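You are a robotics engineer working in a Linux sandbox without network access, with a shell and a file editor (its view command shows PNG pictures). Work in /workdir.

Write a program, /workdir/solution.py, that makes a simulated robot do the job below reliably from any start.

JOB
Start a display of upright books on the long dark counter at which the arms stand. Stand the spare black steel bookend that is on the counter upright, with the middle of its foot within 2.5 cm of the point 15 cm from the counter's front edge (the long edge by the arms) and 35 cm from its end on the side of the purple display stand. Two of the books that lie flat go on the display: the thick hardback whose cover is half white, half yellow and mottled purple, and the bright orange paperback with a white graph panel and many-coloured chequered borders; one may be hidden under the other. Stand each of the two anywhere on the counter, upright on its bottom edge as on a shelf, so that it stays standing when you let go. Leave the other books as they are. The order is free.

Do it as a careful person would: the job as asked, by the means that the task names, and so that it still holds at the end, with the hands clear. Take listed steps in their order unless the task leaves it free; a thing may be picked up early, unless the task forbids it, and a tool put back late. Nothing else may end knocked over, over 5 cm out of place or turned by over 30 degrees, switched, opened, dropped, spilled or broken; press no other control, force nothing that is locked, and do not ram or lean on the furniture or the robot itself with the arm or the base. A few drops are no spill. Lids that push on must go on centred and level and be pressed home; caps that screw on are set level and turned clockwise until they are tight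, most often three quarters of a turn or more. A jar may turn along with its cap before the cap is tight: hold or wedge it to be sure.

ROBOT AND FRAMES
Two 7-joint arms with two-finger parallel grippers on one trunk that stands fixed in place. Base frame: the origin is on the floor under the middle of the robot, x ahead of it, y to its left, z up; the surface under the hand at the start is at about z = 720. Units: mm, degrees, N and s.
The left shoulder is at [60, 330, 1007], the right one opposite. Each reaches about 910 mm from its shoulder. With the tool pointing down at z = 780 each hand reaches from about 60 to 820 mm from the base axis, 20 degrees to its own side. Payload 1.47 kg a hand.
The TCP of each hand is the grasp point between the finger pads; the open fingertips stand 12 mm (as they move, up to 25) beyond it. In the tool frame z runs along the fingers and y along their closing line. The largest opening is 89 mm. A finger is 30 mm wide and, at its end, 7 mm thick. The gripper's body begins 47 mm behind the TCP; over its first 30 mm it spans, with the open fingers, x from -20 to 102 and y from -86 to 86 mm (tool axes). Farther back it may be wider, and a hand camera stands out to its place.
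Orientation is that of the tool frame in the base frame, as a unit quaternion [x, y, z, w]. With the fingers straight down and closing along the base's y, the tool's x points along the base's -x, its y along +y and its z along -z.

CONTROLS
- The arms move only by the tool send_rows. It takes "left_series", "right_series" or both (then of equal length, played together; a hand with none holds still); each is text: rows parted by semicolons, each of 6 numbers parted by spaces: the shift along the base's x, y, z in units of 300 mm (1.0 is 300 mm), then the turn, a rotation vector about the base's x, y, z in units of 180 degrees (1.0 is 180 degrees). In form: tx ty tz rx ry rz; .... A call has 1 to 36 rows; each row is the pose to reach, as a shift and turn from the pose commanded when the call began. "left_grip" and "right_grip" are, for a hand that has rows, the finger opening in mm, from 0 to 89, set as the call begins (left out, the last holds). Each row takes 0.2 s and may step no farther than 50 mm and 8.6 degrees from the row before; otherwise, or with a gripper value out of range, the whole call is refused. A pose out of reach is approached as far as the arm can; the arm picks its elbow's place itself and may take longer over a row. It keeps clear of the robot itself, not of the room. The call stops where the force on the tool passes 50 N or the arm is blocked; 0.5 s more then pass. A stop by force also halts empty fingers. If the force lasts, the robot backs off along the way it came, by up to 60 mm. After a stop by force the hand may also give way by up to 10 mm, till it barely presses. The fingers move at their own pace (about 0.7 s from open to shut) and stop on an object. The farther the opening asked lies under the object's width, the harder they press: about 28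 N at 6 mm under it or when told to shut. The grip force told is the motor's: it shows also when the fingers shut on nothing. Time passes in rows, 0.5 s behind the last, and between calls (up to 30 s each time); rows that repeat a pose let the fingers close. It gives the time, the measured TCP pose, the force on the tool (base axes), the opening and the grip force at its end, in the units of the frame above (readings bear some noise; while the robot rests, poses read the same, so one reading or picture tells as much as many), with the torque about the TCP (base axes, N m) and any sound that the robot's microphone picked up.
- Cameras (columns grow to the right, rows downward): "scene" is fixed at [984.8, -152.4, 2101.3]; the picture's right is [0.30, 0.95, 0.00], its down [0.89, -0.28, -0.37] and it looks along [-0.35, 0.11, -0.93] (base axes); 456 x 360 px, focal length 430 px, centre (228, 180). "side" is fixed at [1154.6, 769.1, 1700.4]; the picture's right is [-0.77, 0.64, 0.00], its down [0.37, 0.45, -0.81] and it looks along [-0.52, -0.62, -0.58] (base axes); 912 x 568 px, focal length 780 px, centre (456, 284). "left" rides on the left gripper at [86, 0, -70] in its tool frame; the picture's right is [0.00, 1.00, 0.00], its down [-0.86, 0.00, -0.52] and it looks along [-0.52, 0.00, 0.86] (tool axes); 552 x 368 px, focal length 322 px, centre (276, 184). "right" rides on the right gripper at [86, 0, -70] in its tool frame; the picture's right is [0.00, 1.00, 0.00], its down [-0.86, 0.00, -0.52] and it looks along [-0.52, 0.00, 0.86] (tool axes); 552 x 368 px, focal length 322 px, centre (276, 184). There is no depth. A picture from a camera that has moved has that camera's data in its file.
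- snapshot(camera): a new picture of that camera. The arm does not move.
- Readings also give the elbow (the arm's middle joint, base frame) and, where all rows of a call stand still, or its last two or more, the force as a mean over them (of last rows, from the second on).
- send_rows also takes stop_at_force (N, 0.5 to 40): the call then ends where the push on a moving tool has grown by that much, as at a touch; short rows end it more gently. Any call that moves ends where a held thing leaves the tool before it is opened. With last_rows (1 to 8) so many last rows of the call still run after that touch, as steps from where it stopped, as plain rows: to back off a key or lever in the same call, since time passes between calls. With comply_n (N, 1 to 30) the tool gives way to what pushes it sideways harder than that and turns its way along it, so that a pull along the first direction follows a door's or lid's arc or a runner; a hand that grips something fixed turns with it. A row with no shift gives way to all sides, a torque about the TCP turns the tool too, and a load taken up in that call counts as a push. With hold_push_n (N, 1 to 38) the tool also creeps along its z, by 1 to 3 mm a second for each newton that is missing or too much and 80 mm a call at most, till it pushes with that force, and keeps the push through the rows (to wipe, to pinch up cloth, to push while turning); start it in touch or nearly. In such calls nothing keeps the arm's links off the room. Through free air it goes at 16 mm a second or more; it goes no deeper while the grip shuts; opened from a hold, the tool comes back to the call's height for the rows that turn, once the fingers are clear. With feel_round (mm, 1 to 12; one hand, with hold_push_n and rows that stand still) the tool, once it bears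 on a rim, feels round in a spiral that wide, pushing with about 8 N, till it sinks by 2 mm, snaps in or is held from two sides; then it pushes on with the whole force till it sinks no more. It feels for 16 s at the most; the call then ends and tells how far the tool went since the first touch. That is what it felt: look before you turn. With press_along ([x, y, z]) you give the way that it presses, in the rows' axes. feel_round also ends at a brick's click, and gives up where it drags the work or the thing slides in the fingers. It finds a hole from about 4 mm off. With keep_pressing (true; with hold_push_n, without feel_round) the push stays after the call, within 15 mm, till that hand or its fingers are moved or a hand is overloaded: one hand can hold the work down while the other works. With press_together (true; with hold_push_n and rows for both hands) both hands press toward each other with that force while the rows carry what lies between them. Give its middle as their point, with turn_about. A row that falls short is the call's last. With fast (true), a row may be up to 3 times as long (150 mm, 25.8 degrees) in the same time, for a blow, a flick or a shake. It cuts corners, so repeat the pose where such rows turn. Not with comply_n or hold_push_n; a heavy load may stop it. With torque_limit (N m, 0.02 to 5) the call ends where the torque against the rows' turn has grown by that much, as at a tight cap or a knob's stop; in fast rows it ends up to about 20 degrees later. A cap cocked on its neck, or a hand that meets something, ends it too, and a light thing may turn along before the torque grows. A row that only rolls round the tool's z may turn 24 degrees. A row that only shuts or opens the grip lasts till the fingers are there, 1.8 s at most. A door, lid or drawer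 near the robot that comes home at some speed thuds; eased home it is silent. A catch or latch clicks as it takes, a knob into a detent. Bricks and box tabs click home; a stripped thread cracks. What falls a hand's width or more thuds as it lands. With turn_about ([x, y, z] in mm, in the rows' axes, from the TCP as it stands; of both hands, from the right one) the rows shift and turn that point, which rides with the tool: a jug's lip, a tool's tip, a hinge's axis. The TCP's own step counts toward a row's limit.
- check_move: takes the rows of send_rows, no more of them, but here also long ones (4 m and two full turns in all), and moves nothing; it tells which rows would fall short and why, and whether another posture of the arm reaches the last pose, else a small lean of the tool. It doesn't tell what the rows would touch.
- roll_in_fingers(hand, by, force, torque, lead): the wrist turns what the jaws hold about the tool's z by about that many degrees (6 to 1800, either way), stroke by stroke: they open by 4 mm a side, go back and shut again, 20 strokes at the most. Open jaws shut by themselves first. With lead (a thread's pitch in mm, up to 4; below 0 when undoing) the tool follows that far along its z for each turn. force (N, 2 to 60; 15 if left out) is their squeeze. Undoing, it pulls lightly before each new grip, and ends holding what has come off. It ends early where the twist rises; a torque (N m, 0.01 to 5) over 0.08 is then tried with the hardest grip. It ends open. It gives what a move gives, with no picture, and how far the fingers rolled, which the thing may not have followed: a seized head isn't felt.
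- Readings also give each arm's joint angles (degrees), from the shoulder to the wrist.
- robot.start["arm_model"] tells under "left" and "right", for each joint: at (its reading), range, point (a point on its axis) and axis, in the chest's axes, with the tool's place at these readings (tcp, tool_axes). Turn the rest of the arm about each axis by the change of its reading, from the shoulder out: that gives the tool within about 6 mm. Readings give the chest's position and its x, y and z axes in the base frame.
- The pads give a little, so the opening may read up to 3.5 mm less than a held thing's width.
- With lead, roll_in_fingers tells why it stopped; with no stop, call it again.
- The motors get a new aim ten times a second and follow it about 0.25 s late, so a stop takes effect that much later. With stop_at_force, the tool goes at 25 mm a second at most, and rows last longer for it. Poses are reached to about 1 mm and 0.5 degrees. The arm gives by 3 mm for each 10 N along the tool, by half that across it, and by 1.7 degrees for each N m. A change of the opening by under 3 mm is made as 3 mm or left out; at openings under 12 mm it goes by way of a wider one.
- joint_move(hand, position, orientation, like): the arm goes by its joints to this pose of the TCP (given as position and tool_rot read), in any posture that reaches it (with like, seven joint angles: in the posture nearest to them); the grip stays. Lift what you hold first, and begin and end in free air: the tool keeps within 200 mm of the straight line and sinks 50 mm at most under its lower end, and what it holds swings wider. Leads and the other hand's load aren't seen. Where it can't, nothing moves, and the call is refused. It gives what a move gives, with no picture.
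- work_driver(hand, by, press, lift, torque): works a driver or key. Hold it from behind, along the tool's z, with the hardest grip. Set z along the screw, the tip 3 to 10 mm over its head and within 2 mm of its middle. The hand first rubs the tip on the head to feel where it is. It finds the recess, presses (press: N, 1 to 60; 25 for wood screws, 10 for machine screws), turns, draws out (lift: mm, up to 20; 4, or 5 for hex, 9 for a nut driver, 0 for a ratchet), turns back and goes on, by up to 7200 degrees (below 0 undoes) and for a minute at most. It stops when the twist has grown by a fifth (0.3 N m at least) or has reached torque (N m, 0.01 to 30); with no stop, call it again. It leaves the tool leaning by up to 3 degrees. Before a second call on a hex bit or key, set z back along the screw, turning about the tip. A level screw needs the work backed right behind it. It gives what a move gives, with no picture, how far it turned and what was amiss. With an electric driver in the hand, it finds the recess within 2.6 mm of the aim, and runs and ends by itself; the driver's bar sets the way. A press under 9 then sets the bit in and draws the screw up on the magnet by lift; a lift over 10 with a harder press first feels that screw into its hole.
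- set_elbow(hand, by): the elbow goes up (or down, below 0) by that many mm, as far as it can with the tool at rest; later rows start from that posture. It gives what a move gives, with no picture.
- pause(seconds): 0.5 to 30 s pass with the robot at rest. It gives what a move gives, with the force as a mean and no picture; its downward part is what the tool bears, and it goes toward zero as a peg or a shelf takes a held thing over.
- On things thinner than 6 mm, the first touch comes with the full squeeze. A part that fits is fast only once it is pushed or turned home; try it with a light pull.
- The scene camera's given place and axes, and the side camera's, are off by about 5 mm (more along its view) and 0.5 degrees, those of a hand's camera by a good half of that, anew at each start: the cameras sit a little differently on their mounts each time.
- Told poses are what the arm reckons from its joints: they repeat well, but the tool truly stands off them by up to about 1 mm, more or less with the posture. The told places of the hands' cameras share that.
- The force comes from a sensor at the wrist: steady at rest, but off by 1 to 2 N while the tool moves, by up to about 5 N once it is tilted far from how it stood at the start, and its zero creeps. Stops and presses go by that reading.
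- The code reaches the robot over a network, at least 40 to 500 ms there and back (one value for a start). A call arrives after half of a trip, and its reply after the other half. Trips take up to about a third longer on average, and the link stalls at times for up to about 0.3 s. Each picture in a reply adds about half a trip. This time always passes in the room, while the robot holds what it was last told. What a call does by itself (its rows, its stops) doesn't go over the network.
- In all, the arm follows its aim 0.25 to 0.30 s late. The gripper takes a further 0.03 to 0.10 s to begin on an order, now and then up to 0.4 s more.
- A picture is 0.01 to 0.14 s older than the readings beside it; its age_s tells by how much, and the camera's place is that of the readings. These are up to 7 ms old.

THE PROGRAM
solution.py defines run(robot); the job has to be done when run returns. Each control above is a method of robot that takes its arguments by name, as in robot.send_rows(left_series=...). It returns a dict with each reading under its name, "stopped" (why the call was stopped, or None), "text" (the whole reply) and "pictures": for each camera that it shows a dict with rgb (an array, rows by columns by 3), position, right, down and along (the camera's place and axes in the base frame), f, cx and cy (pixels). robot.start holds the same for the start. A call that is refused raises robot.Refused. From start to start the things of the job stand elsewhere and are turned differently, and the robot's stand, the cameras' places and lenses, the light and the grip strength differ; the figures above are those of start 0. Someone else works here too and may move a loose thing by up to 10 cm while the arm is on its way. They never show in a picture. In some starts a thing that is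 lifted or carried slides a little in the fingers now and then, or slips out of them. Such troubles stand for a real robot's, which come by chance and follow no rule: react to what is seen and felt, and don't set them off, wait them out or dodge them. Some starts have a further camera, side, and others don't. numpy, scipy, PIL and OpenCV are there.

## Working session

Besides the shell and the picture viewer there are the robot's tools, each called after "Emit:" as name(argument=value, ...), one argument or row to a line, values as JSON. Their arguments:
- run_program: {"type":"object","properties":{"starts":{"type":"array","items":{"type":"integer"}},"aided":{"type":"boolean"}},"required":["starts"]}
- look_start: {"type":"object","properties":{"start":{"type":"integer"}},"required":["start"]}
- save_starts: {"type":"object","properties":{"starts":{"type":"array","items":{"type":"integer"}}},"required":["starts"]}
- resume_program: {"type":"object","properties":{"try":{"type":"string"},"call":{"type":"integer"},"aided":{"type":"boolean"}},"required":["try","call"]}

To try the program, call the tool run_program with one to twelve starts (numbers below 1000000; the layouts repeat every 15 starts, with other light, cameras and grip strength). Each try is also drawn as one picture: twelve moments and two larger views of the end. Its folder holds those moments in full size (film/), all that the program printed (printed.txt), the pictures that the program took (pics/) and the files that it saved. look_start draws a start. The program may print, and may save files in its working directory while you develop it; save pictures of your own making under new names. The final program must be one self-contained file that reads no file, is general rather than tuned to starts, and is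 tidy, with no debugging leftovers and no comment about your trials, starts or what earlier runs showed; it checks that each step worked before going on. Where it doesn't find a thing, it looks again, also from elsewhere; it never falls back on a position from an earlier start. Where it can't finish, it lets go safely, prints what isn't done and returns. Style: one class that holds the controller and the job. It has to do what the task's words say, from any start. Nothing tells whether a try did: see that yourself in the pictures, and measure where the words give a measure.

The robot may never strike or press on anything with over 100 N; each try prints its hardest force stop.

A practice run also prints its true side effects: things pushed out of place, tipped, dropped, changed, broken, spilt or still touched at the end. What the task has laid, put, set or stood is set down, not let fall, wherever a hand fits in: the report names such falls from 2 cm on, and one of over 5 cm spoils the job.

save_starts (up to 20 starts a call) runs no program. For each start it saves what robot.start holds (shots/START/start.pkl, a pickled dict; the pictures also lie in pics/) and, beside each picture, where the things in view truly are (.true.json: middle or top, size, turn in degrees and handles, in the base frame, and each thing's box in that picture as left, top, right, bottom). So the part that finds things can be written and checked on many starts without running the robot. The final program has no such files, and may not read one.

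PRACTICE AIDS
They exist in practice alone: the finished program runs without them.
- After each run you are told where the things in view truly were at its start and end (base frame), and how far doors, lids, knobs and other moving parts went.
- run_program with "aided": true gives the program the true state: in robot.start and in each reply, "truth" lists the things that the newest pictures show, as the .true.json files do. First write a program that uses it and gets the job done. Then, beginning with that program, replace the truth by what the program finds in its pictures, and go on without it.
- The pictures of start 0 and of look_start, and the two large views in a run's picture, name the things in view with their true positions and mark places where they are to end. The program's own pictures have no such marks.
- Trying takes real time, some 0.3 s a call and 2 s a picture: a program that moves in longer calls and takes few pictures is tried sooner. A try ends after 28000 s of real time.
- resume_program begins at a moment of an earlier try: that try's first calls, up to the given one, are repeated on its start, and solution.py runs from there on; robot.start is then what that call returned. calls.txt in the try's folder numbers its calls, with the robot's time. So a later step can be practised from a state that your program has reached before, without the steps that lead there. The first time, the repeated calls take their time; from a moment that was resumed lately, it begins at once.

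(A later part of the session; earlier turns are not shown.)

Emit:
run_program(
  starts=[212,213,214,227,228,229,215,219,220,224,225,226],
)

```text
start 212: the program ran to its end; ended at 338 s after 165 calls; force stops 0; side effects: none; picture: runs/025_start212/film.png
truly, at the start (base frame, mm): spare bookend middle [376.0, 210.0, 817.0], turned -173.0 degrees; table top top [597.0, -100.0, 720.0], turned -90.0 degrees; writing handbook hardback middle [729.0, -225.0, 821.0], turned 90.0 degrees; highland journeys paperback middle [770.0, -220.0, 790.0], turned 90.0 degrees; slip pad middle [548.0, 300.0, 724.0], turned 2.0 degrees; back half of the writing handbook hardback middle [729.0, -225.0, 840.0], turned to -0.0 degrees (shut 0.0, open 178.0); ink pad middle [534.0, 440.0, 727.0], turned -90.0 degrees
truly, at the end (base frame, mm): spare bookend middle [392.0, 168.0, 817.0], turned -90.0 degrees; table top top [597.0, -100.0, 720.0], turned -90.0 degrees; writing handbook hardback middle [385.0, 27.0, 826.0], turned 0.0 degrees; highland journeys paperback middle [396.0, -105.0, 828.0], turned 0.0 degrees; barcode scanner trigger middle [541.0, -675.0, 845.0], turned to -0.0 degrees (shut 0.0, open 12.0); barcode scanner middle [575.0, -675.0, 816.0], turned -90.0 degrees
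truly, parts that move: back half of the writing handbook hardback turns from 0 (shut) to 178 (open) degrees: -0 at the start, -0 to -0 on the way, -0 at the end; ink pad lid turns from 0 (shut) to 178 (open) degrees: 178 at the start, 178 to 178 on the way, 178 at the end; back half of the highland journeys paperback turns from 0 (shut) to 178 (open) degrees: -0 at the start, -0 to -0 on the way, -0 at the end; back half of the business basics paperback turns from 0 (shut) to 178 (open) degrees: -0 at the start, -0 to -0 on the way, -0 at the end; back half of the hundred years paperback turns from 0 (shut) to 178 (open) degrees: -0 at the start, -0 to -0 on the way, -0 at the end; front half of the school diaries paperback turns from 0 (shut) to 178 (open) degrees: -0 at the start, -0 to -0 on the way, -0 at the end; back half of the world letters paperback turns from 0 (shut) to 178 (open) degrees: -0 at the start, -0 to -0 on the way, -0 at the end; front half of the old prose paperback turns from 0 (shut) to 178 (open) degrees: -0 at the start, -0 to -0 on the way, -0 at the end
The display stands.

start 213: the program ran to its end; ended at 312 s after 178 calls; force stops 0; side effects: none; picture: runs/025_start213/film.png
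truly, at the start (base frame, mm): spare bookend middle [380.0, -102.0, 817.0], turned -34.0 degrees; table top top [597.0, -100.0, 720.0], turned -90.0 degrees; writing handbook hardback middle [729.0, -225.0, 821.0], turned 90.0 degrees; highland journeys paperback middle [770.0, -220.0, 790.0], turned 90.0 degrees; slip pad middle [548.0, 300.0, 724.0], turned 2.0 degrees; back half of the writing handbook hardback middle [729.0, -225.0, 840.0], turned to -0.0 degrees (shut 0.0, open 178.0); ink pad middle [534.0, 440.0, 727.0], turned -90.0 degrees; back half of the highland journeys paperback middle [770.0, -220.0, 805.0], turned to -0.0 degrees (shut 0.0, open 178.0)
truly, at the end (base frame, mm): spare bookend middle [386.0, 168.0, 817.0], turned -90.0 degrees; table top top [597.0, -100.0, 720.0], turned -90.0 degrees; writing handbook hardback middle [391.0, 27.0, 826.0], turned 0.0 degrees; highland journeys paperback middle [391.0, -106.0, 828.0], turned 0.0 degrees; barcode scanner trigger middle [541.0, -675.0, 845.0], turned to -0.0 degrees (shut 0.0, open 12.0); barcode scanner middle [575.0, -675.0, 816.0], turned -90.0 degrees
truly, parts that move: back half of the writing handbook hardback turns from 0 (shut) to 178 (open) degrees: -0 at the start, -0 to -0 on the way, -0 at the end; back half of the highland journeys paperback turns from 0 (shut) to 178 (open) degrees: -0 at the start, -0 to -0 on the way, -0 at the end; barcode scanner trigger turns from 0 (shut) to 12 (open) degrees: -0 at the start, -0 to -0 on the way, -0 at the end; back half of the hundred years paperback turns from 0 (shut) to 178 (open) degrees: -0 at the start, -0 to -0 on the way, -0 at the end; back half of the business basics paperback turns from 0 (shut) to 178 (open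) degrees: -0 at the start, -0 to -0 on the way, -0 at the end; ink pad lid turns from 0 (shut) to 178 (open) degrees: 178 at the start, 178 to 178 on the way, 178 at the end; back half of the world letters paperback turns from 0 (shut) to 178 (open) degrees: -0 at the start, -0 to -0 on the way, -0 at the end; front half of the home almanac paperback turns from 0 (shut) to 178 (open) degrees: -0 at the start, -0 to -0 on the way, -0 at the end
The display stands.

start 214: the program ran to its end; ended at 289 s after 173 calls; force stops 0; side effects: none; picture: runs/025_start214/film.png
truly, at the start (base frame, mm): spare bookend middle [333.0, -27.0, 817.0], turned -118.0 degrees; table top top [547.0, -50.0, 720.0], turned -90.0 degrees; writing handbook hardback middle [679.0, -175.0, 821.0], turned 90.0 degrees; highland journeys paperback middle [720.0, -170.0, 790.0], turned 90.0 degrees; back half of the writing handbook hardback middle [679.0, -175.0, 840.0], turned to -0.0 degrees (shut 0.0, open 178.0); slip pad middle [498.0, 350.0, 724.0], turned 2.0 degrees; back half of the highland journeys paperback middle [720.0, -170.0, 805.0], turned to -0.0 degrees (shut 0.0, open 178.0); sponge middle [480.0, -520.0, 736.0]; barcode scanner trigger middle [491.0, -625.0, 845.0], turned to -0.0 degrees (shut 0.0, open 12.0); back half of the world letters paperback middle [768.0, 71.0, 761.0], turned to -0.0 degrees (shut 0.0, open 178.0); barcode scanner middle [525.0, -625.0, 816.0], turned -90.0 degrees; world letters paperback middle [768.0, 71.0, 754.0], turned -48.0 degrees; back half of the business basics paperback middle [767.0, -165.0, 776.0], turned to -0.0 degrees (shut 0.0, open 178.0); back half of the hundred years paperback middle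 [749.0, -163.0, 753.0], turned to -0.0 degrees (shut 0.0, open 178.0); ink pad middle [484.0, 490.0, 727.0], turned -90.0 degrees; front half of the home almanac paperback middle [782.0, 108.0, 730.0], turned to -0.0 degrees (shut 0.0, open 178.0)
truly, at the end (base frame, mm): spare bookend middle [345.0, 216.0, 817.0], turned -90.0 degrees; table top top [547.0, -50.0, 720.0], turned -90.0 degrees; writing handbook hardback middle [348.0, 77.0, 826.0], turned 0.0 degrees; highland journeys paperback middle [346.0, -56.0, 828.0], turned 0.0 degrees; barcode scanner trigger middle [491.0, -625.0, 845.0], turned to -0.0 degrees (shut 0.0, open 12.0); barcode scanner middle [525.0, -625.0, 816.0], turned -90.0 degrees; sponge middle [480.0, -520.0, 736.0]
truly, parts that move: back half of the writing handbook hardback turns from 0 (shut) to 178 (open) degrees: -0 at the start, -0 to -0 on the way, -0 at the end; back half of the highland journeys paperback turns from 0 (shut) to 178 (open) degrees: -0 at the start, -0 to -0 on the way, -0 at the end; barcode scanner trigger turns from 0 (shut) to 12 (open) degrees: -0 at the start, -0 to -0 on the way, -0 at the end; back half of the world letters paperback turns from 0 (shut) to 178 (open) degrees: -0 at the start, -0 to -0 on the way, -0 at the end; back half of the business basics paperback turns from 0 (shut) to 178 (open) degrees: -0 at the start, -0 to -0 on the way, -0 at the end; back half of the hundred years paperback turns from 0 (shut) to 178 (open) degrees: -0 at the start, -0 to -0 on the way, -0 at the end; front half of the home almanac paperback turns from 0 (shut) to 178 (open) degrees: -0 at the start, -0 to -0 on the way, -0 at the end; ink pad lid turns from 0 (shut) to 178 (open) degrees: 178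 at the start, 178 to 178 on the way, 178 at the end
The display stands.

start 227: the program ran to its end; ended at 272 s after 156 calls; force stops 0; side effects: none; picture: runs/025_start227/film.png
truly, at the start (base frame, mm): spare bookend middle [376.0, 210.0, 817.0], turned -173.0 degrees; table top top [597.0, -100.0, 720.0], turned -90.0 degrees; writing handbook hardback middle [729.0, -225.0, 821.0], turned 90.0 degrees; highland journeys paperback middle [770.0, -220.0, 790.0], turned 90.0 degrees; back half of the writing handbook hardback middle [729.0, -225.0, 840.0], turned to -0.0 degrees (shut 0.0, open 178.0); back half of the highland journeys paperback middle [770.0, -220.0, 805.0], turned to -0.0 degrees (shut 0.0, open 178.0); slip pad middle [548.0, 300.0, 724.0], turned 2.0 degrees; sponge middle [530.0, -570.0, 736.0]; back half of the hundred years paperback middle [799.0, -213.0, 753.0], turned to -0.0 degrees (shut 0.0, open 178.0); back half of the business basics paperback middle [817.0, -215.0, 776.0], turned to -0.0 degrees (shut 0.0, open 178.0); barcode scanner trigger middle [541.0, -675.0, 845.0], turned to -0.0 degrees (shut 0.0, open 12.0); hundred years paperback middle [799.0, -213.0, 740.0], turned -120.0 degrees; business basics paperback middle [818.0, -216.0, 765.0], turned -80.0 degrees; barcode scanner middle [575.0, -675.0, 816.0], turned -90.0 degrees
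truly, at the end (base frame, mm): spare bookend middle [392.0, 170.0, 817.0], turned -90.0 degrees; table top top [597.0, -100.0, 720.0], turned -90.0 degrees; writing handbook hardback middle [395.0, 29.0, 826.0], turned 0.0 degrees; highland journeys paperback middle [394.0, -103.0, 828.0], turned 0.0 degrees; barcode scanner trigger middle [541.0, -675.0, 845.0], turned to -0.0 degrees (shut 0.0, open 12.0); barcode scanner middle [575.0, -675.0, 816.0], turned -90.0 degrees
truly, parts that move: back half of the writing handbook hardback turns from 0 (shut) to 178 (open) degrees: -0 at the start, -0 to -0 on the way, 0 at the end; back half of the highland journeys paperback turns from 0 (shut) to 178 (open) degrees: -0 at the start, -0 to -0 on the way, -0 at the end; back half of the hundred years paperback turns from 0 (shut) to 178 (open) degrees: -0 at the start, -0 to -0 on the way, -0 at the end; back half of the business basics paperback turns from 0 (shut) to 178 (open) degrees: -0 at the start, -0 to -0 on the way, -0 at the end; barcode scanner trigger turns from 0 (shut) to 12 (open) degrees: -0 at the start, -0 to -0 on the way, -0 at the end; ink pad lid turns from 0 (shut) to 178 (open) degrees: 178 at the start, 178 to 178 on the way, 178 at the end; front half of the school diaries paperback turns from 0 (shut) to 178 (open) degrees: -0 at the start, -0 to -0 on the way, -0 at the end; back half of the world letters paperback turns from 0 (shut) to 178 (open) degrees: -0 at the start, -0 to -0 on the way, -0 at the end
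The display stands.

start 228: the program ran to its end; ended at 383 s after 175 calls; force stops 0; side effects: none; picture: runs/025_start228/film.png
truly, at the start (base frame, mm): spare bookend middle [380.0, -102.0, 817.0], turned -34.0 degrees; table top top [597.0, -100.0, 720.0], turned -90.0 degrees; writing handbook hardback middle [729.0, -225.0, 821.0], turned 90.0 degrees; highland journeys paperback middle [770.0, -220.0, 790.0], turned 90.0 degrees; slip pad middle [548.0, 300.0, 724.0], turned 2.0 degrees; back half of the writing handbook hardback middle [729.0, -225.0, 840.0], turned to -0.0 degrees (shut 0.0, open 178.0)
truly, at the end (base frame, mm): spare bookend middle [392.0, 169.0, 817.0], turned -90.0 degrees; table top top [597.0, -100.0, 720.0], turned -90.0 degrees; writing handbook hardback middle [392.0, 29.0, 826.0], turned 0.0 degrees; highland journeys paperback middle [390.0, -103.0, 828.0], turned 0.0 degrees; barcode scanner trigger middle [541.0, -675.0, 845.0], turned to -0.0 degrees (shut 0.0, open 12.0); barcode scanner middle [575.0, -675.0, 816.0], turned -90.0 degrees
truly, parts that move: back half of the writing handbook hardback turns from 0 (shut) to 178 (open) degrees: -0 at the start, -0 to -0 on the way, -0 at the end; barcode scanner trigger turns from 0 (shut) to 12 (open) degrees: -0 at the start, -0 to -0 on the way, -0 at the end; back half of the highland journeys paperback turns from 0 (shut) to 178 (open) degrees: -0 at the start, -0 to -0 on the way, -0 at the end; back half of the hundred years paperback turns from 0 (shut) to 178 (open) degrees: -0 at the start, -0 to -0 on the way, -0 at the end; back half of the business basics paperback turns from 0 (shut) to 178 (open) degrees: -0 at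 the start, -0 to -0 on the way, -0 at the end; ink pad lid turns from 0 (shut) to 178 (open) degrees: 178 at the start, 178 to 178 on the way, 178 at the end; front half of the school diaries paperback turns from 0 (shut) to 178 (open) degrees: -0 at the start, -0 to -0 on the way, -0 at the end; back half of the world letters paperback turns from 0 (shut) to 178 (open) degrees: -0 at the start, -0 to -0 on the way, -0 at the end
The display stands.

start 229: the program ran to its end; ended at 296 s after 178 calls; force stops 0; side effects: none; picture: runs/025_start229/film.png
truly, at the start (base frame, mm): spare bookend middle [333.0, -27.0, 817.0], turned -118.0 degrees; table top top [547.0, -50.0, 720.0], turned -90.0 degrees; writing handbook hardback middle [679.0, -175.0, 821.0], turned 90.0 degrees; highland journeys paperback middle [720.0, -170.0, 790.0], turned 90.0 degrees; back half of the writing handbook hardback middle [679.0, -175.0, 840.0], turned to -0.0 degrees (shut 0.0, open 178.0); slip pad middle [498.0, 350.0, 724.0], turned 2.0 degrees; back half of the highland journeys paperback middle [720.0, -170.0, 805.0], turned to -0.0 degrees (shut 0.0, open 178.0)
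truly, at the end (base frame, mm): spare bookend middle [342.0, 216.0, 817.0], turned -90.0 degrees; table top top [547.0, -50.0, 720.0], turned -90.0 degrees; writing handbook hardback middle [361.0, 73.0, 826.0], turned 0.0 degrees; highland journeys paperback middle [340.0, -59.0, 828.0], turned 0.0 degrees; barcode scanner trigger middle [491.0, -625.0, 845.0], turned to -0.0 degrees (shut 0.0, open 12.0); barcode scanner middle [525.0, -625.0, 816.0], turned -90.0 degrees; sponge middle [480.0, -520.0, 736.0]
truly, parts that move: back half of the writing handbook hardback turns from 0 (shut) to 178 (open) degrees: -0 at the start, -0 to -0 on the way, 0 at the end; back half of the highland journeys paperback turns from 0 (shut) to 178 (open) degrees: -0 at the start, -0 to -0 on the way, -0 at the end; barcode scanner trigger turns from 0 (shut) to 12 (open) degrees: -0 at the start, -0 to -0 on the way, -0 at the end; ink pad lid turns from 0 (shut) to 178 (open) degrees: 178 at the start, 178 to 178 on the way, 178 at the end; back half of the business basics paperback turns from 0 (shut) to 178 (open) degrees: -0 at the start, -0 to -0 on the way, -0 at the end; back half of the hundred years paperback turns from 0 (shut) to 178 (open) degrees: -0 at the start, -0 to -0 on the way, -0 at the end; front half of the school diaries paperback turns from 0 (shut) to 178 (open) degrees: -0 at the start, -0 to -0 on the way, -0 at the end; back half of the world letters paperback turns from 0 (shut) to 178 (open) degrees: -0 at the start, -0 to -0 on the way, -0 at the end
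The display stands.

start 215: the program ran to its end; ended at 431 s after 228 calls; force stops 0; side effects: none; picture: runs/025_start215/film.png
truly, at the start (base frame, mm): spare bookend middle [279.0, 175.0, 817.0], turned -113.0 degrees; table top top [547.0, -50.0, 720.0], turned -90.0 degrees; writing handbook hardback middle [679.0, -175.0, 821.0], turned 90.0 degrees; highland journeys paperback middle [720.0, -170.0, 790.0], turned 90.0 degrees; back half of the writing handbook hardback middle [679.0, -175.0, 840.0], turned to -0.0 degrees (shut 0.0, open 178.0); back half of the highland journeys paperback middle [720.0, -170.0, 805.0], turned to -0.0 degrees (shut 0.0, open 178.0); back half of the business basics paperback middle [767.0, -165.0, 776.0], turned to -0.0 degrees (shut 0.0, open 178.0); back half of the hundred years paperback middle [749.0, -163.0, 753.0], turned to -0.0 degrees (shut 0.0, open 178.0); business basics paperback middle [768.0, -166.0, 765.0], turned -80.0 degrees; hundred years paperback middle [749.0, -163.0, 740.0], turned -120.0 degrees; front half of the school diaries paperback middle [771.0, -118.0, 730.0], turned to -0.0 degrees (shut 0.0, open 178.0); school diaries paperback middle [771.0, -118.0, 723.0], turned -65.0 degrees; slip pad middle [498.0, 350.0, 724.0], turned 2.0 degrees; back half of the world letters paperback middle [768.0, 71.0, 761.0], turned to -0.0 degrees (shut 0.0, open 178.0); sponge middle [480.0, -520.0, 736.0]; world letters paperback middle [768.0, 71.0, 754.0], turned -48.0 degrees
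truly, at the end (base frame, mm): spare bookend middle [344.0, 224.0, 817.0], turned -90.0 degrees; table top top [547.0, -50.0, 720.0], turned -90.0 degrees; writing handbook hardback middle [344.0, 83.0, 826.0], turned -1.0 degrees; highland journeys paperback middle [342.0, -50.0, 828.0], turned -1.0 degrees; barcode scanner trigger middle [491.0, -625.0, 845.0], turned to -0.0 degrees (shut 0.0, open 12.0); barcode scanner middle [525.0, -625.0, 816.0], turned -90.0 degrees; sponge middle [480.0, -520.0, 736.0]
truly, parts that move: back half of the writing handbook hardback turns from 0 (shut) to 178 (open) degrees: -0 at the start, -0 to -0 on the way, -0 at the end; back half of the highland journeys paperback turns from 0 (shut) to 178 (open) degrees: -0 at the start, -0 to -0 on the way, -0 at the end; back half of the business basics paperback turns from 0 (shut) to 178 (open) degrees: -0 at the start, -0 to -0 on the way, -0 at the end; back half of the hundred years paperback turns from 0 (shut) to 178 (open) degrees: -0 at the start, -0 to -0 on the way, -0 at the end; front half of the school diaries paperback turns from 0 (shut) to 178 (open) degrees: -0 at the start, -0 to -0 on the way, -0 at the end; back half of the world letters paperback turns from 0 (shut) to 178 (open) degrees: -0 at the start, -0 to -0 on the way, -0 at the end; ink pad lid turns from 0 (shut) to 178 (open) degrees: 178 at the start, 178 to 178 on the way, 178 at the end; barcode scanner trigger turns from 0 (shut) to 12 (open) degrees: -0 at the start, -0 to -0 on the way, -0 at the end
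The display stands.

start 219: the program ran to its end; ended at 351 s after 164 calls; force stops 0; side effects: none; picture: runs/025_start219/film.png
truly, at the start (base frame, mm): spare bookend middle [290.0, -18.0, 817.0], turned -50.0 degrees; table top top [547.0, -100.0, 720.0], turned -90.0 degrees; writing handbook hardback middle [679.0, -225.0, 821.0], turned 90.0 degrees; highland journeys paperback middle [720.0, -220.0, 790.0], turned 90.0 degrees; slip pad middle [498.0, 300.0, 724.0], turned 2.0 degrees; back half of the writing handbook hardback middle [679.0, -225.0, 840.0], turned to -0.0 degrees (shut 0.0, open 178.0); ink pad middle [484.0, 440.0, 727.0], turned -90.0 degrees; ink pad lid middle [558.0, 440.0, 723.0], turned to 178.0 degrees (shut 0.0, open 178.0); back half of the highland journeys paperback middle [720.0, -220.0, 805.0], turned to -0.0 degrees (shut 0.0, open 178.0); back half of the world letters paperback middle [768.0, 21.0, 761.0], turned to -0.0 degrees (shut 0.0, open 178.0); world letters paperback middle [768.0, 21.0, 754.0], turned -48.0 degrees; front half of the home almanac paperback middle [782.0, 58.0, 730.0], turned to -0.0 degrees (shut 0.0, open 178.0); rubber stamp middle [630.0, 460.0, 759.0], turned -80.0 degrees; front half of the old prose paperback middle [792.0, 42.0, 746.0], turned to -0.0 degrees (shut 0.0, open 178.0); home almanac paperback middle [782.0, 58.0, 723.0], turned -54.0 degrees; old prose paperback middle [792.0, 42.0, 738.0], turned -43.0 degrees
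truly, at the end (base frame, mm): spare bookend middle [341.0, 167.0, 817.0], turned -89.0 degrees; table top top [547.0, -100.0, 720.0], turned -90.0 degrees; writing handbook hardback middle [345.0, 28.0, 826.0], turned 0.0 degrees; highland journeys paperback middle [343.0, -105.0, 828.0], turned 0.0 degrees; barcode scanner trigger middle [491.0, -675.0, 845.0], turned to -0.0 degrees (shut 0.0, open 12.0); barcode scanner middle [525.0, -675.0, 816.0], turned -90.0 degrees
truly, parts that move: back half of the writing handbook hardback turns from 0 (shut) to 178 (open) degrees: -0 at the start, -0 to -0 on the way, -0 at the end; ink pad lid turns from 0 (shut) to 178 (open) degrees: 178 at the start, 178 to 178 on the way, 178 at the end; back half of the highland journeys paperback turns from 0 (shut) to 178 (open) degrees: -0 at the start, -0 to -0 on the way, -0 at the end; back half of the world letters paperback turns from 0 (shut) to 178 (open) degrees: -0 at the start, -0 to -0 on the way, -0 at the end; front half of the home almanac paperback turns from 0 (shut) to 178 (open) degrees: -0 at the start, -0 to -0 on the way, -0 at the end; front half of the old prose paperback turns from 0 (shut) to 178 (open) degrees: -0 at the start, -0 to -0 on the way, -0 at the end; barcode scanner trigger turns from 0 (shut) to 12 (open) degrees: -0 at the start, -0 to -0 on the way, -0 at the end; back half of the business basics paperback turns from 0 (shut) to 178 (open) degrees: -0 at the start, -0 to -0 on the way, -0 at the end
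The display stands.

start 220: the program ran to its end; ended at 353 s after 173 calls; force stops 0; side effects: none; picture: runs/025_start220/film.png
truly, at the start (base frame, mm): spare bookend middle [340.0, -84.0, 817.0], turned 177.0 degrees; table top top [597.0, 0.0, 720.0], turned -90.0 degrees; writing handbook hardback middle [729.0, -125.0, 821.0], turned 90.0 degrees; highland journeys paperback middle [770.0, -120.0, 790.0], turned 90.0 degrees; back half of the writing handbook hardback middle [729.0, -125.0, 840.0], turned to -0.0 degrees (shut 0.0, open 178.0); slip pad middle [548.0, 400.0, 724.0], turned 2.0 degrees; sponge middle [530.0, -470.0, 736.0]; back half of the highland journeys paperback middle [770.0, -120.0, 805.0], turned to -0.0 degrees (shut 0.0, open 178.0)
truly, at the end (base frame, mm): spare bookend middle [387.0, 268.0, 817.0], turned -90.0 degrees; table top top [597.0, 0.0, 720.0], turned -90.0 degrees; writing handbook hardback middle [392.0, 127.0, 826.0], turned 0.0 degrees; highland journeys paperback middle [390.0, -5.0, 828.0], turned 0.0 degrees; barcode scanner trigger middle [541.0, -575.0, 845.0], turned to -0.0 degrees (shut 0.0, open 12.0); barcode scanner middle [575.0, -575.0, 816.0], turned -90.0 degrees
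truly, parts that move: back half of the writing handbook hardback turns from 0 (shut) to 178 (open) degrees: -0 at the start, -0 to -0 on the way, -0 at the end; back half of the highland journeys paperback turns from 0 (shut) to 178 (open) degrees: -0 at the start, -0 to -0 on the way, -0 at the end; barcode scanner trigger turns from 0 (shut) to 12 (open) degrees: -0 at the start, -0 to -0 on the way, -0 at the end; back half of the hundred years paperback turns from 0 (shut) to 178 (open) degrees: -0 at the start, -0 to -0 on the way, -0 at the end; back half of the business basics paperback turns from 0 (shut) to 178 (open) degrees: -0 at the start, -0 to -0 on the way, -0 at the end; ink pad lid turns from 0 (shut) to 178 (open) degrees: 178 at the start, 178 to 178 on the way, 178 at the end; front half of the school diaries paperback turns from 0 (shut) to 178 (open) degrees: -0 at the start, -0 to -0 on the way, -0 at the end; back half of the world letters paperback turns from 0 (shut) to 178 (open) degrees: -0 at the start, -0 to -0 on the way, -0 at the end
The display stands.

start 224: the program ran to its end; ended at 326 s after 185 calls; force stops 0; side effects: none; picture: runs/025_start224/film.png
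truly, at the start (base frame, mm): spare bookend middle [381.0, -235.0, 817.0], turned 141.0 degrees; table top top [597.0, -100.0, 720.0], turned -90.0 degrees; writing handbook hardback middle [729.0, -225.0, 821.0], turned 90.0 degrees; highland journeys paperback middle [770.0, -220.0, 790.0], turned 90.0 degrees; back half of the writing handbook hardback middle [729.0, -225.0, 840.0], turned to -0.0 degrees (shut 0.0, open 178.0); sponge middle [530.0, -570.0, 736.0]; barcode scanner trigger middle [541.0, -675.0, 845.0], turned to -0.0 degrees (shut 0.0, open 12.0); barcode scanner middle [575.0, -675.0, 816.0], turned -90.0 degrees
truly, at the end (base frame, mm): spare bookend middle [396.0, 169.0, 817.0], turned 90.0 degrees; table top top [597.0, -100.0, 720.0], turned -90.0 degrees; writing handbook hardback middle [393.0, 30.0, 826.0], turned 0.0 degrees; highland journeys paperback middle [395.0, -105.0, 828.0], turned 0.0 degrees; barcode scanner trigger middle [541.0, -675.0, 845.0], turned to -0.0 degrees (shut 0.0, open 12.0); barcode scanner middle [575.0, -675.0, 816.0], turned -90.0 degrees
truly, parts that move: back half of the writing handbook hardback turns from 0 (shut) to 178 (open) degrees: -0 at the start, -0 to -0 on the way, 0 at the end; barcode scanner trigger turns from 0 (shut) to 12 (open) degrees: -0 at the start, -0 to -0 on the way, -0 at the end; back half of the highland journeys paperback turns from 0 (shut) to 178 (open) degrees: -0 at the start, -0 to -0 on the way, -0 at the end; back half of the hundred years paperback turns from 0 (shut) to 178 (open) degrees: -0 at the start, -0 to -0 on the way, -0 at the end; back half of the business basics paperback turns from 0 (shut) to 178 (open) degrees: -0 at the start, -0 to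 -0 on the way, -0 at the end; ink pad lid turns from 0 (shut) to 178 (open) degrees: 178 at the start, 178 to 178 on the way, 178 at the end; front half of the school diaries paperback turns from 0 (shut) to 178 (open) degrees: -0 at the start, -0 to -0 on the way, -0 at the end; back half of the world letters paperback turns from 0 (shut) to 178 (open) degrees: -0 at the start, -0 to -0 on the way, -0 at the end
The display stands.

start 225: the program ran to its end; ended at 311 s after 157 calls; force stops 0; side effects: none; picture: runs/025_start225/film.png
truly, at the start (base frame, mm): spare bookend middle [450.0, 169.0, 817.0], turned -90.0 degrees; table top top [597.0, -50.0, 720.0], turned -90.0 degrees; writing handbook hardback middle [729.0, -175.0, 821.0], turned 90.0 degrees; highland journeys paperback middle [770.0, -170.0, 790.0], turned 90.0 degrees; back half of the writing handbook hardback middle [729.0, -175.0, 840.0], turned to -0.0 degrees (shut 0.0, open 178.0); slip pad middle [548.0, 350.0, 724.0], turned 2.0 degrees; back half of the highland journeys paperback middle [770.0, -170.0, 805.0], turned to -0.0 degrees (shut 0.0, open 178.0)
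truly, at the end (base frame, mm): spare bookend middle [398.0, 225.0, 817.0], turned -90.0 degrees; table top top [597.0, -50.0, 720.0], turned -90.0 degrees; writing handbook hardback middle [399.0, 85.0, 826.0], turned 0.0 degrees; highland journeys paperback middle [396.0, -49.0, 828.0], turned 0.0 degrees; barcode scanner trigger middle [541.0, -625.0, 845.0], turned to -0.0 degrees (shut 0.0, open 12.0); barcode scanner middle [575.0, -625.0, 816.0], turned -90.0 degrees
truly, parts that move: back half of the writing handbook hardback turns from 0 (shut) to 178 (open) degrees: -0 at the start, -0 to -0 on the way, -0 at the end; back half of the highland journeys paperback turns from 0 (shut) to 178 (open) degrees: -0 at the start, -0 to -0 on the way, -0 at the end; barcode scanner trigger turns from 0 (shut) to 12 (open) degrees: -0 at the start, -0 to -0 on the way, -0 at the end; back half of the world letters paperback turns from 0 (shut) to 178 (open) degrees: -0 at the start, -0 to -0 on the way, -0 at the end; ink pad lid turns from 0 (shut) to 178 (open) degrees: 178 at the start, 178 to 178 on the way, 178 at the end; front half of the home almanac paperback turns from 0 (shut) to 178 (open) degrees: -0 at the start, -0 to -0 on the way, -0 at the end; front half of the old prose paperback turns from 0 (shut) to 178 (open) degrees: -0 at the start, -0 to -0 on the way, -0 at the end; back half of the business basics paperback turns from 0 (shut) to 178 (open) degrees: -0 at the start, -0 to -0 on the way, -0 at the end
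The display stands.

start 226: the program ran to its end; ended at 322 s after 171 calls; force stops 0; side effects: none; picture: runs/025_start226/film.png
truly, at the start (base frame, mm): spare bookend middle [410.0, 100.0, 817.0], turned 61.0 degrees; table top top [597.0, -100.0, 720.0], turned -90.0 degrees; writing handbook hardback middle [729.0, -225.0, 821.0], turned 90.0 degrees; highland journeys paperback middle [770.0, -220.0, 790.0], turned 90.0 degrees; slip pad middle [548.0, 300.0, 724.0], turned 2.0 degrees; back half of the writing handbook hardback middle [729.0, -225.0, 840.0], turned to -0.0 degrees (shut 0.0, open 178.0); back half of the highland journeys paperback middle [770.0, -220.0, 805.0], turned to -0.0 degrees (shut 0.0, open 178.0)
truly, at the end (base frame, mm): spare bookend middle [393.0, 167.0, 817.0], turned 89.0 degrees; table top top [597.0, -100.0, 720.0], turned -90.0 degrees; writing handbook hardback middle [387.0, 26.0, 826.0], turned 0.0 degrees; highland journeys paperback middle [389.0, -106.0, 828.0], turned 0.0 degrees; barcode scanner trigger middle [541.0, -675.0, 845.0], turned to -0.0 degrees (shut 0.0, open 12.0); barcode scanner middle [575.0, -675.0, 816.0], turned -90.0 degrees
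truly, parts that move: back half of the writing handbook hardback turns from 0 (shut) to 178 (open) degrees: -0 at the start, -0 to -0 on the way, -0 at the end; back half of the highland journeys paperback turns from 0 (shut) to 178 (open) degrees: -0 at the start, -0 to -0 on the way, -0 at the end; barcode scanner trigger turns from 0 (shut) to 12 (open) degrees: -0 at the start, -0 to -0 on the way, -0 at the end; ink pad lid turns from 0 (shut) to 178 (open) degrees: 178 at the start, 178 to 178 on the way, 178 at the end; back half of the world letters paperback turns from 0 (shut) to 178 (open) degrees: -0 at the start, -0 to -0 on the way, -0 at the end; back half of the business basics paperback turns from 0 (shut) to 178 (open) degrees: -0 at the start, -0 to -0 on the way, -0 at the end; back half of the hundred years paperback turns from 0 (shut) to 178 (open) degrees: -0 at the start, -0 to -0 on the way, -0 at the end; front half of the school diaries paperback turns from 0 (shut) to 178 (open) degrees: -0 at the start, -0 to -0 on the way, -0 at the end
The display stands.
```

```bash
cd /workdir && cat ev.sh ge.py 2>/dev/null | head -50; python3 - <<'E'
import json,glob
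f=glob.glob('shots/0/pics/*scene*.true.json') or glob.glob('shots/*/pics/*scene*.true.json') or glob.glob('shots/*/*.true.json')
print(f[:1])
d=json.load(open(f[0]))
items=d if isinstance(d,list) else d.get('things',d)
for t in (items if isinstance(items,list) else items.items()):
    s=json.dumps(t)
    if 'table' in s or 'bookend' in s: print(s)
E
cat runs/025_start215/calls.txt | awk '{printf "%s:%s:%s  ", $1,$2,$4} END{print ""}' | fold -w 200
```

```text
grep -E "> (DROP|tip_up|pinch_up|carry_book|grip_book|take_edge|measure_book)|pinch_up/move_both|grip_standing/fingers|let_go/rise|grip_book/move.*gap 2[0-9]\." runs/$1/log.txt | sed -e 's/ J [-0-9 ]* \([a-z]\)/ \1/' -e 's/ T [-0-9. ]* gap/ gap/' -e 's/STOP.*/STOP/' -e 's/stand_book.//' -e 's/rel .*\]//' | cut -c1-${2:-130}
import sys,glob,re
import numpy as np
G=[];B=[]
for pat in sys.argv[1:]:
  for d in sorted(glob.glob('runs/%s*'%pat)):
    t=open(d+'/log.txt').read()
    m=re.search(r'find_counter None \[\s*([-\d.]+)\s+([-\d.]+)',t); g=np.array([float(m[1]),float(m[2])])
    true=np.array([min((340,390,440),key=lambda x:abs(x-g[0])),min((170,220,270),key=lambda x:abs(x-g[1]))])
    ib=re.findall(r'inspect_bookend \[\[([-\d.]+), ([-\d.]+), [-\d.]+\], ([-\d.]+), \[([-\d.]+), ([-\d.]+)',t)
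    sp=re.findall(r' sp \[(-?\d+), (-?\d+), (-?\d+)\] y(-?\d+)',t)
    if not ib or not sp: continue
    seen=np.array([float(ib[-1][3]),float(ib[-1][4])]); p=np.array([float(x) for x in sp[-1][:2]])
    G.append(g-true);B.append(seen-p)
    print(d[5:],'goal err',(g-true).round(1),'seen-true',(seen-p).round(1),'seen-goal',(seen-g).round(1),'final',np.linalg.norm(p-true).round(1),'yaw',sp[-1][3],len(ib))
print(np.mean(G,0),np.std(G,0),np.mean(B,0),np.std(B,0))
['shots/0/pics/000_scene.true.json']
{"name": "spare bookend", "centre": [450.0, 169.0, 817.0], "size": [140.0, 124.0, 195.0], "yaw": -90.0, "tilt": 0, "foot_top_z": [720.0, 915.0], "box": [251, 126, 294, 182]}
{"name": "table top", "top": [597.0, -50.0, 720.0], "size": [1230.0, 705.0], "yaw": -90.0}
1:1.5:send_rows  2:4.1:joint_move  3:5.7:send_rows  4:8.5:joint_move  5:11.5:send_rows  6:11.7:snapshot  7:14.9:send_rows  8:15.1:snapshot  9:18.1:send_rows  10:18.4:snapshot  11:20.1:joint_move  12:2
2.8:joint_move  13:23.0:snapshot  14:23.4:snapshot  15:27.3:send_rows  16:27.6:snapshot  17:31.5:send_rows  18:31.8:snapshot  19:34.9:joint_move  20:38.0:send_rows  21:41.3:send_rows  22:41.5:snapshot
  23:44.2:send_rows  24:44.5:snapshot  25:46.2:send_rows  26:47.6:send_rows  27:51.0:send_rows  28:53.2:send_rows  29:54.6:send_rows  30:57.0:send_rows  31:58.8:send_rows  32:60.3:send_rows  33:61.4:s
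end_rows  34:64.1:send_rows  35:66.1:send_rows  36:67.6:send_rows  37:67.9:snapshot  38:69.8:send_rows  39:70.1:snapshot  40:71.7:send_rows  41:73.1:send_rows  42:75.7:send_rows  43:77.7:send_rows  44
:79.3:send_rows  45:80.3:send_rows  46:81.7:send_rows  47:82.1:snapshot  48:84.1:send_rows  49:84.5:snapshot  50:86.4:send_rows  51:86.6:snapshot  52:88.7:send_rows  53:89.0:snapshot  54:90.7:send_row
s  55:92.2:send_rows  56:95.5:send_rows  57:97.7:send_rows  58:99.1:send_rows  59:100.9:send_rows  60:101.8:send_rows  61:103.8:send_rows  62:104.9:send_rows  63:106.9:send_rows  64:108.9:send_rows  6
5:110.2:send_rows  66:110.5:snapshot  67:113.2:send_rows  68:113.5:snapshot  69:115.1:send_rows  70:118.2:joint_move  71:120.9:joint_move  72:121.1:snapshot  73:125.1:send_rows  74:125.3:snapshot  75:
129.0:send_rows  76:131.2:send_rows  77:134.9:send_rows  78:136.5:send_rows  79:137.7:send_rows  80:139.9:send_rows  81:140.1:snapshot  82:141.3:send_rows  83:146.5:joint_move  84:146.8:snapshot  85:1
48.9:send_rows  86:151.7:send_rows  87:159.1:send_rows  88:160.1:send_rows  89:160.3:snapshot  90:162.3:send_rows  91:164.0:send_rows  92:166.8:send_rows  93:169.3:send_rows  94:171.7:send_rows  95:17
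3.4:send_rows  96:175.0:send_rows  97:177.1:send_rows  98:179.4:send_rows  99:182.4:send_rows  100:185.0:send_rows  101:188.0:send_rows  102:189.9:send_rows  103:195.0:joint_move  104:195.2:snapshot  
105:198.6:send_rows  106:198.9:snapshot  107:202.7:send_rows  108:204.3:send_rows  109:208.1:send_rows  110:209.8:send_rows  111:211.0:send_rows  112:213.1:send_rows  113:213.3:snapshot  114:214.5:sen
d_rows  115:219.6:joint_move  116:219.9:snapshot  117:222.1:send_rows  118:224.7:send_rows  119:232.7:send_rows  120:232.9:snapshot  121:234.5:send_rows  122:236.1:send_rows  123:237.7:send_rows  124:
240.9:send_rows  125:242.6:send_rows  126:243.5:send_rows  127:245.7:send_rows  128:247.2:send_rows  129:248.2:send_rows  130:250.9:send_rows  131:252.4:send_rows  132:253.4:send_rows  133:255.7:send_
rows  134:257.1:send_rows  135:258.2:send_rows  136:260.8:send_rows  137:261.7:send_rows  138:263.8:send_rows  139:265.1:send_rows  140:267.4:send_rows  141:268.7:send_rows  142:269.7:send_rows  143:2
71.5:send_rows  144:272.6:send_rows  145:274.4:send_rows  146:275.8:send_rows  147:277.6:send_rows  148:278.9:send_rows  149:279.9:send_rows  150:281.6:send_rows  151:282.8:send_rows  152:284.6:send_r
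ows  153:286.0:send_rows  154:287.8:send_rows  155:289.6:send_rows  156:291.4:send_rows  157:293.4:send_rows  158:294.4:send_rows  159:296.2:send_rows  160:298.1:send_rows  161:301.1:send_rows  162:30
3.1:send_rows  163:303.3:snapshot  164:304.7:send_rows  165:309.9:joint_move  166:310.1:snapshot  167:313.7:send_rows  168:314.1:snapshot  169:316.4:send_rows  170:317.8:send_rows  171:321.3:send_rows
  172:322.9:send_rows  173:324.4:send_rows  174:326.5:send_rows  175:326.8:snapshot  176:328.4:send_rows  177:333.7:joint_move  178:333.9:snapshot  179:336.0:send_rows  180:338.7:send_rows  181:345.7:
send_rows  182:346.7:send_rows  183:347.0:snapshot  184:348.6:send_rows  185:350.2:send_rows  186:352.4:send_rows  187:354.1:send_rows  188:356.8:send_rows  189:357.9:send_rows  190:359.5:send_rows  1
91:362.4:send_rows  192:366.0:send_rows  193:367.7:send_rows  194:368.8:send_rows  195:371.1:send_rows  196:372.5:send_rows  197:373.5:send_rows  198:375.3:send_rows  199:376.6:send_rows  200:377.6:se
nd_rows  201:379.8:send_rows  202:381.1:send_rows  203:382.1:send_rows  204:385.5:send_rows  205:386.5:send_rows  206:388.2:send_rows  207:389.6:send_rows  208:391.4:send_rows  209:393.2:send_rows  21
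0:394.9:send_rows  211:396.9:send_rows  212:399.2:send_rows  213:400.2:send_rows  214:402.0:send_rows  215:404.0:send_rows  216:407.0:send_rows  217:409.1:send_rows  218:409.4:snapshot  219:411.9:send
_rows  220:412.2:snapshot  221:414.4:send_rows  222:418.4:joint_move  223:422.9:send_rows  224:423.2:snapshot  225:425.9:send_rows  226:426.2:snapshot  227:427.8:send_rows  228:430.8:joint_move  
```

View /workdir/runs/025_start215/film.png

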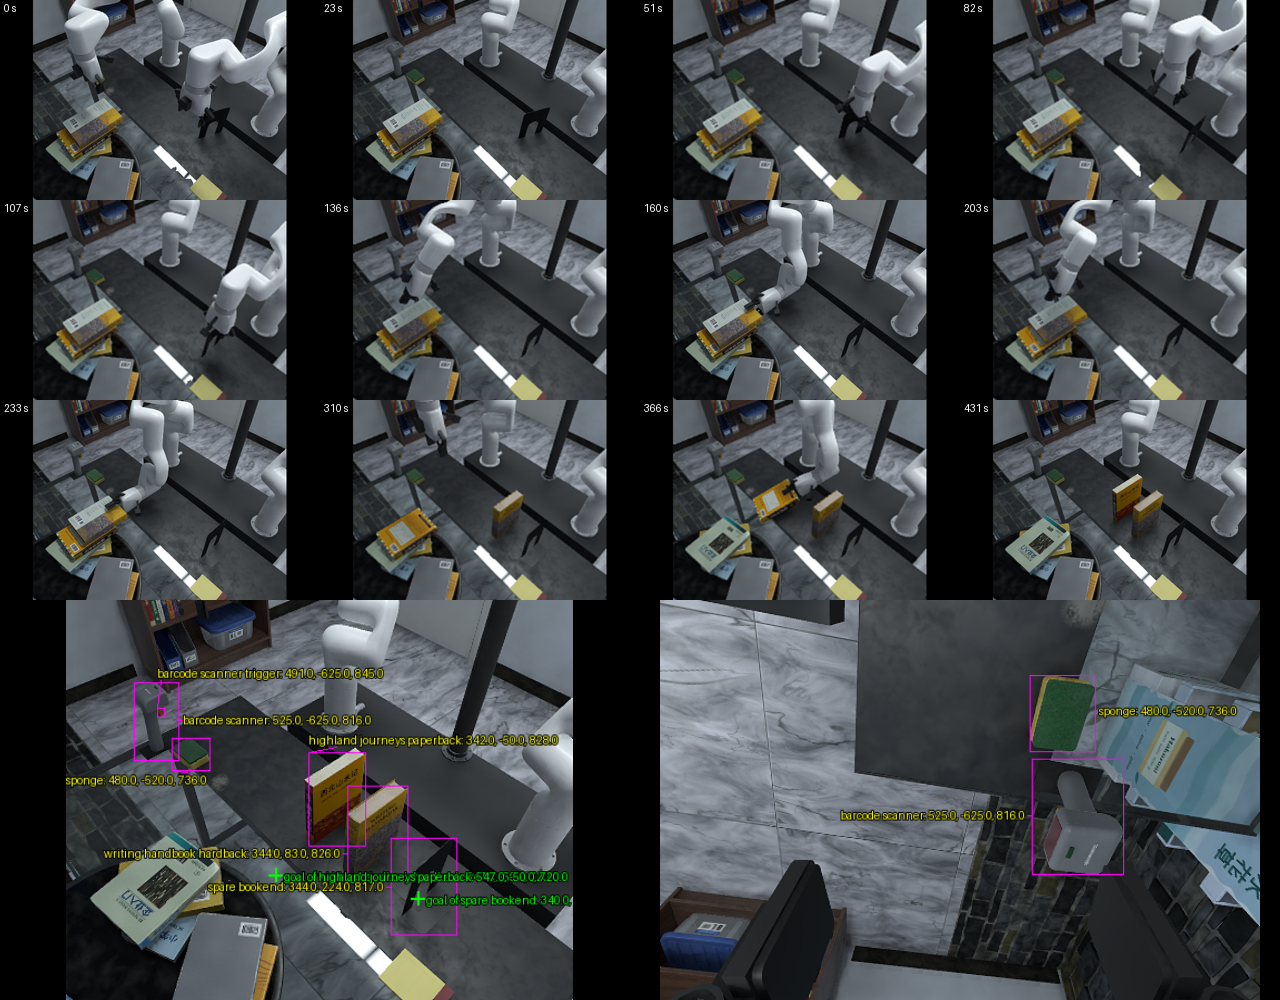

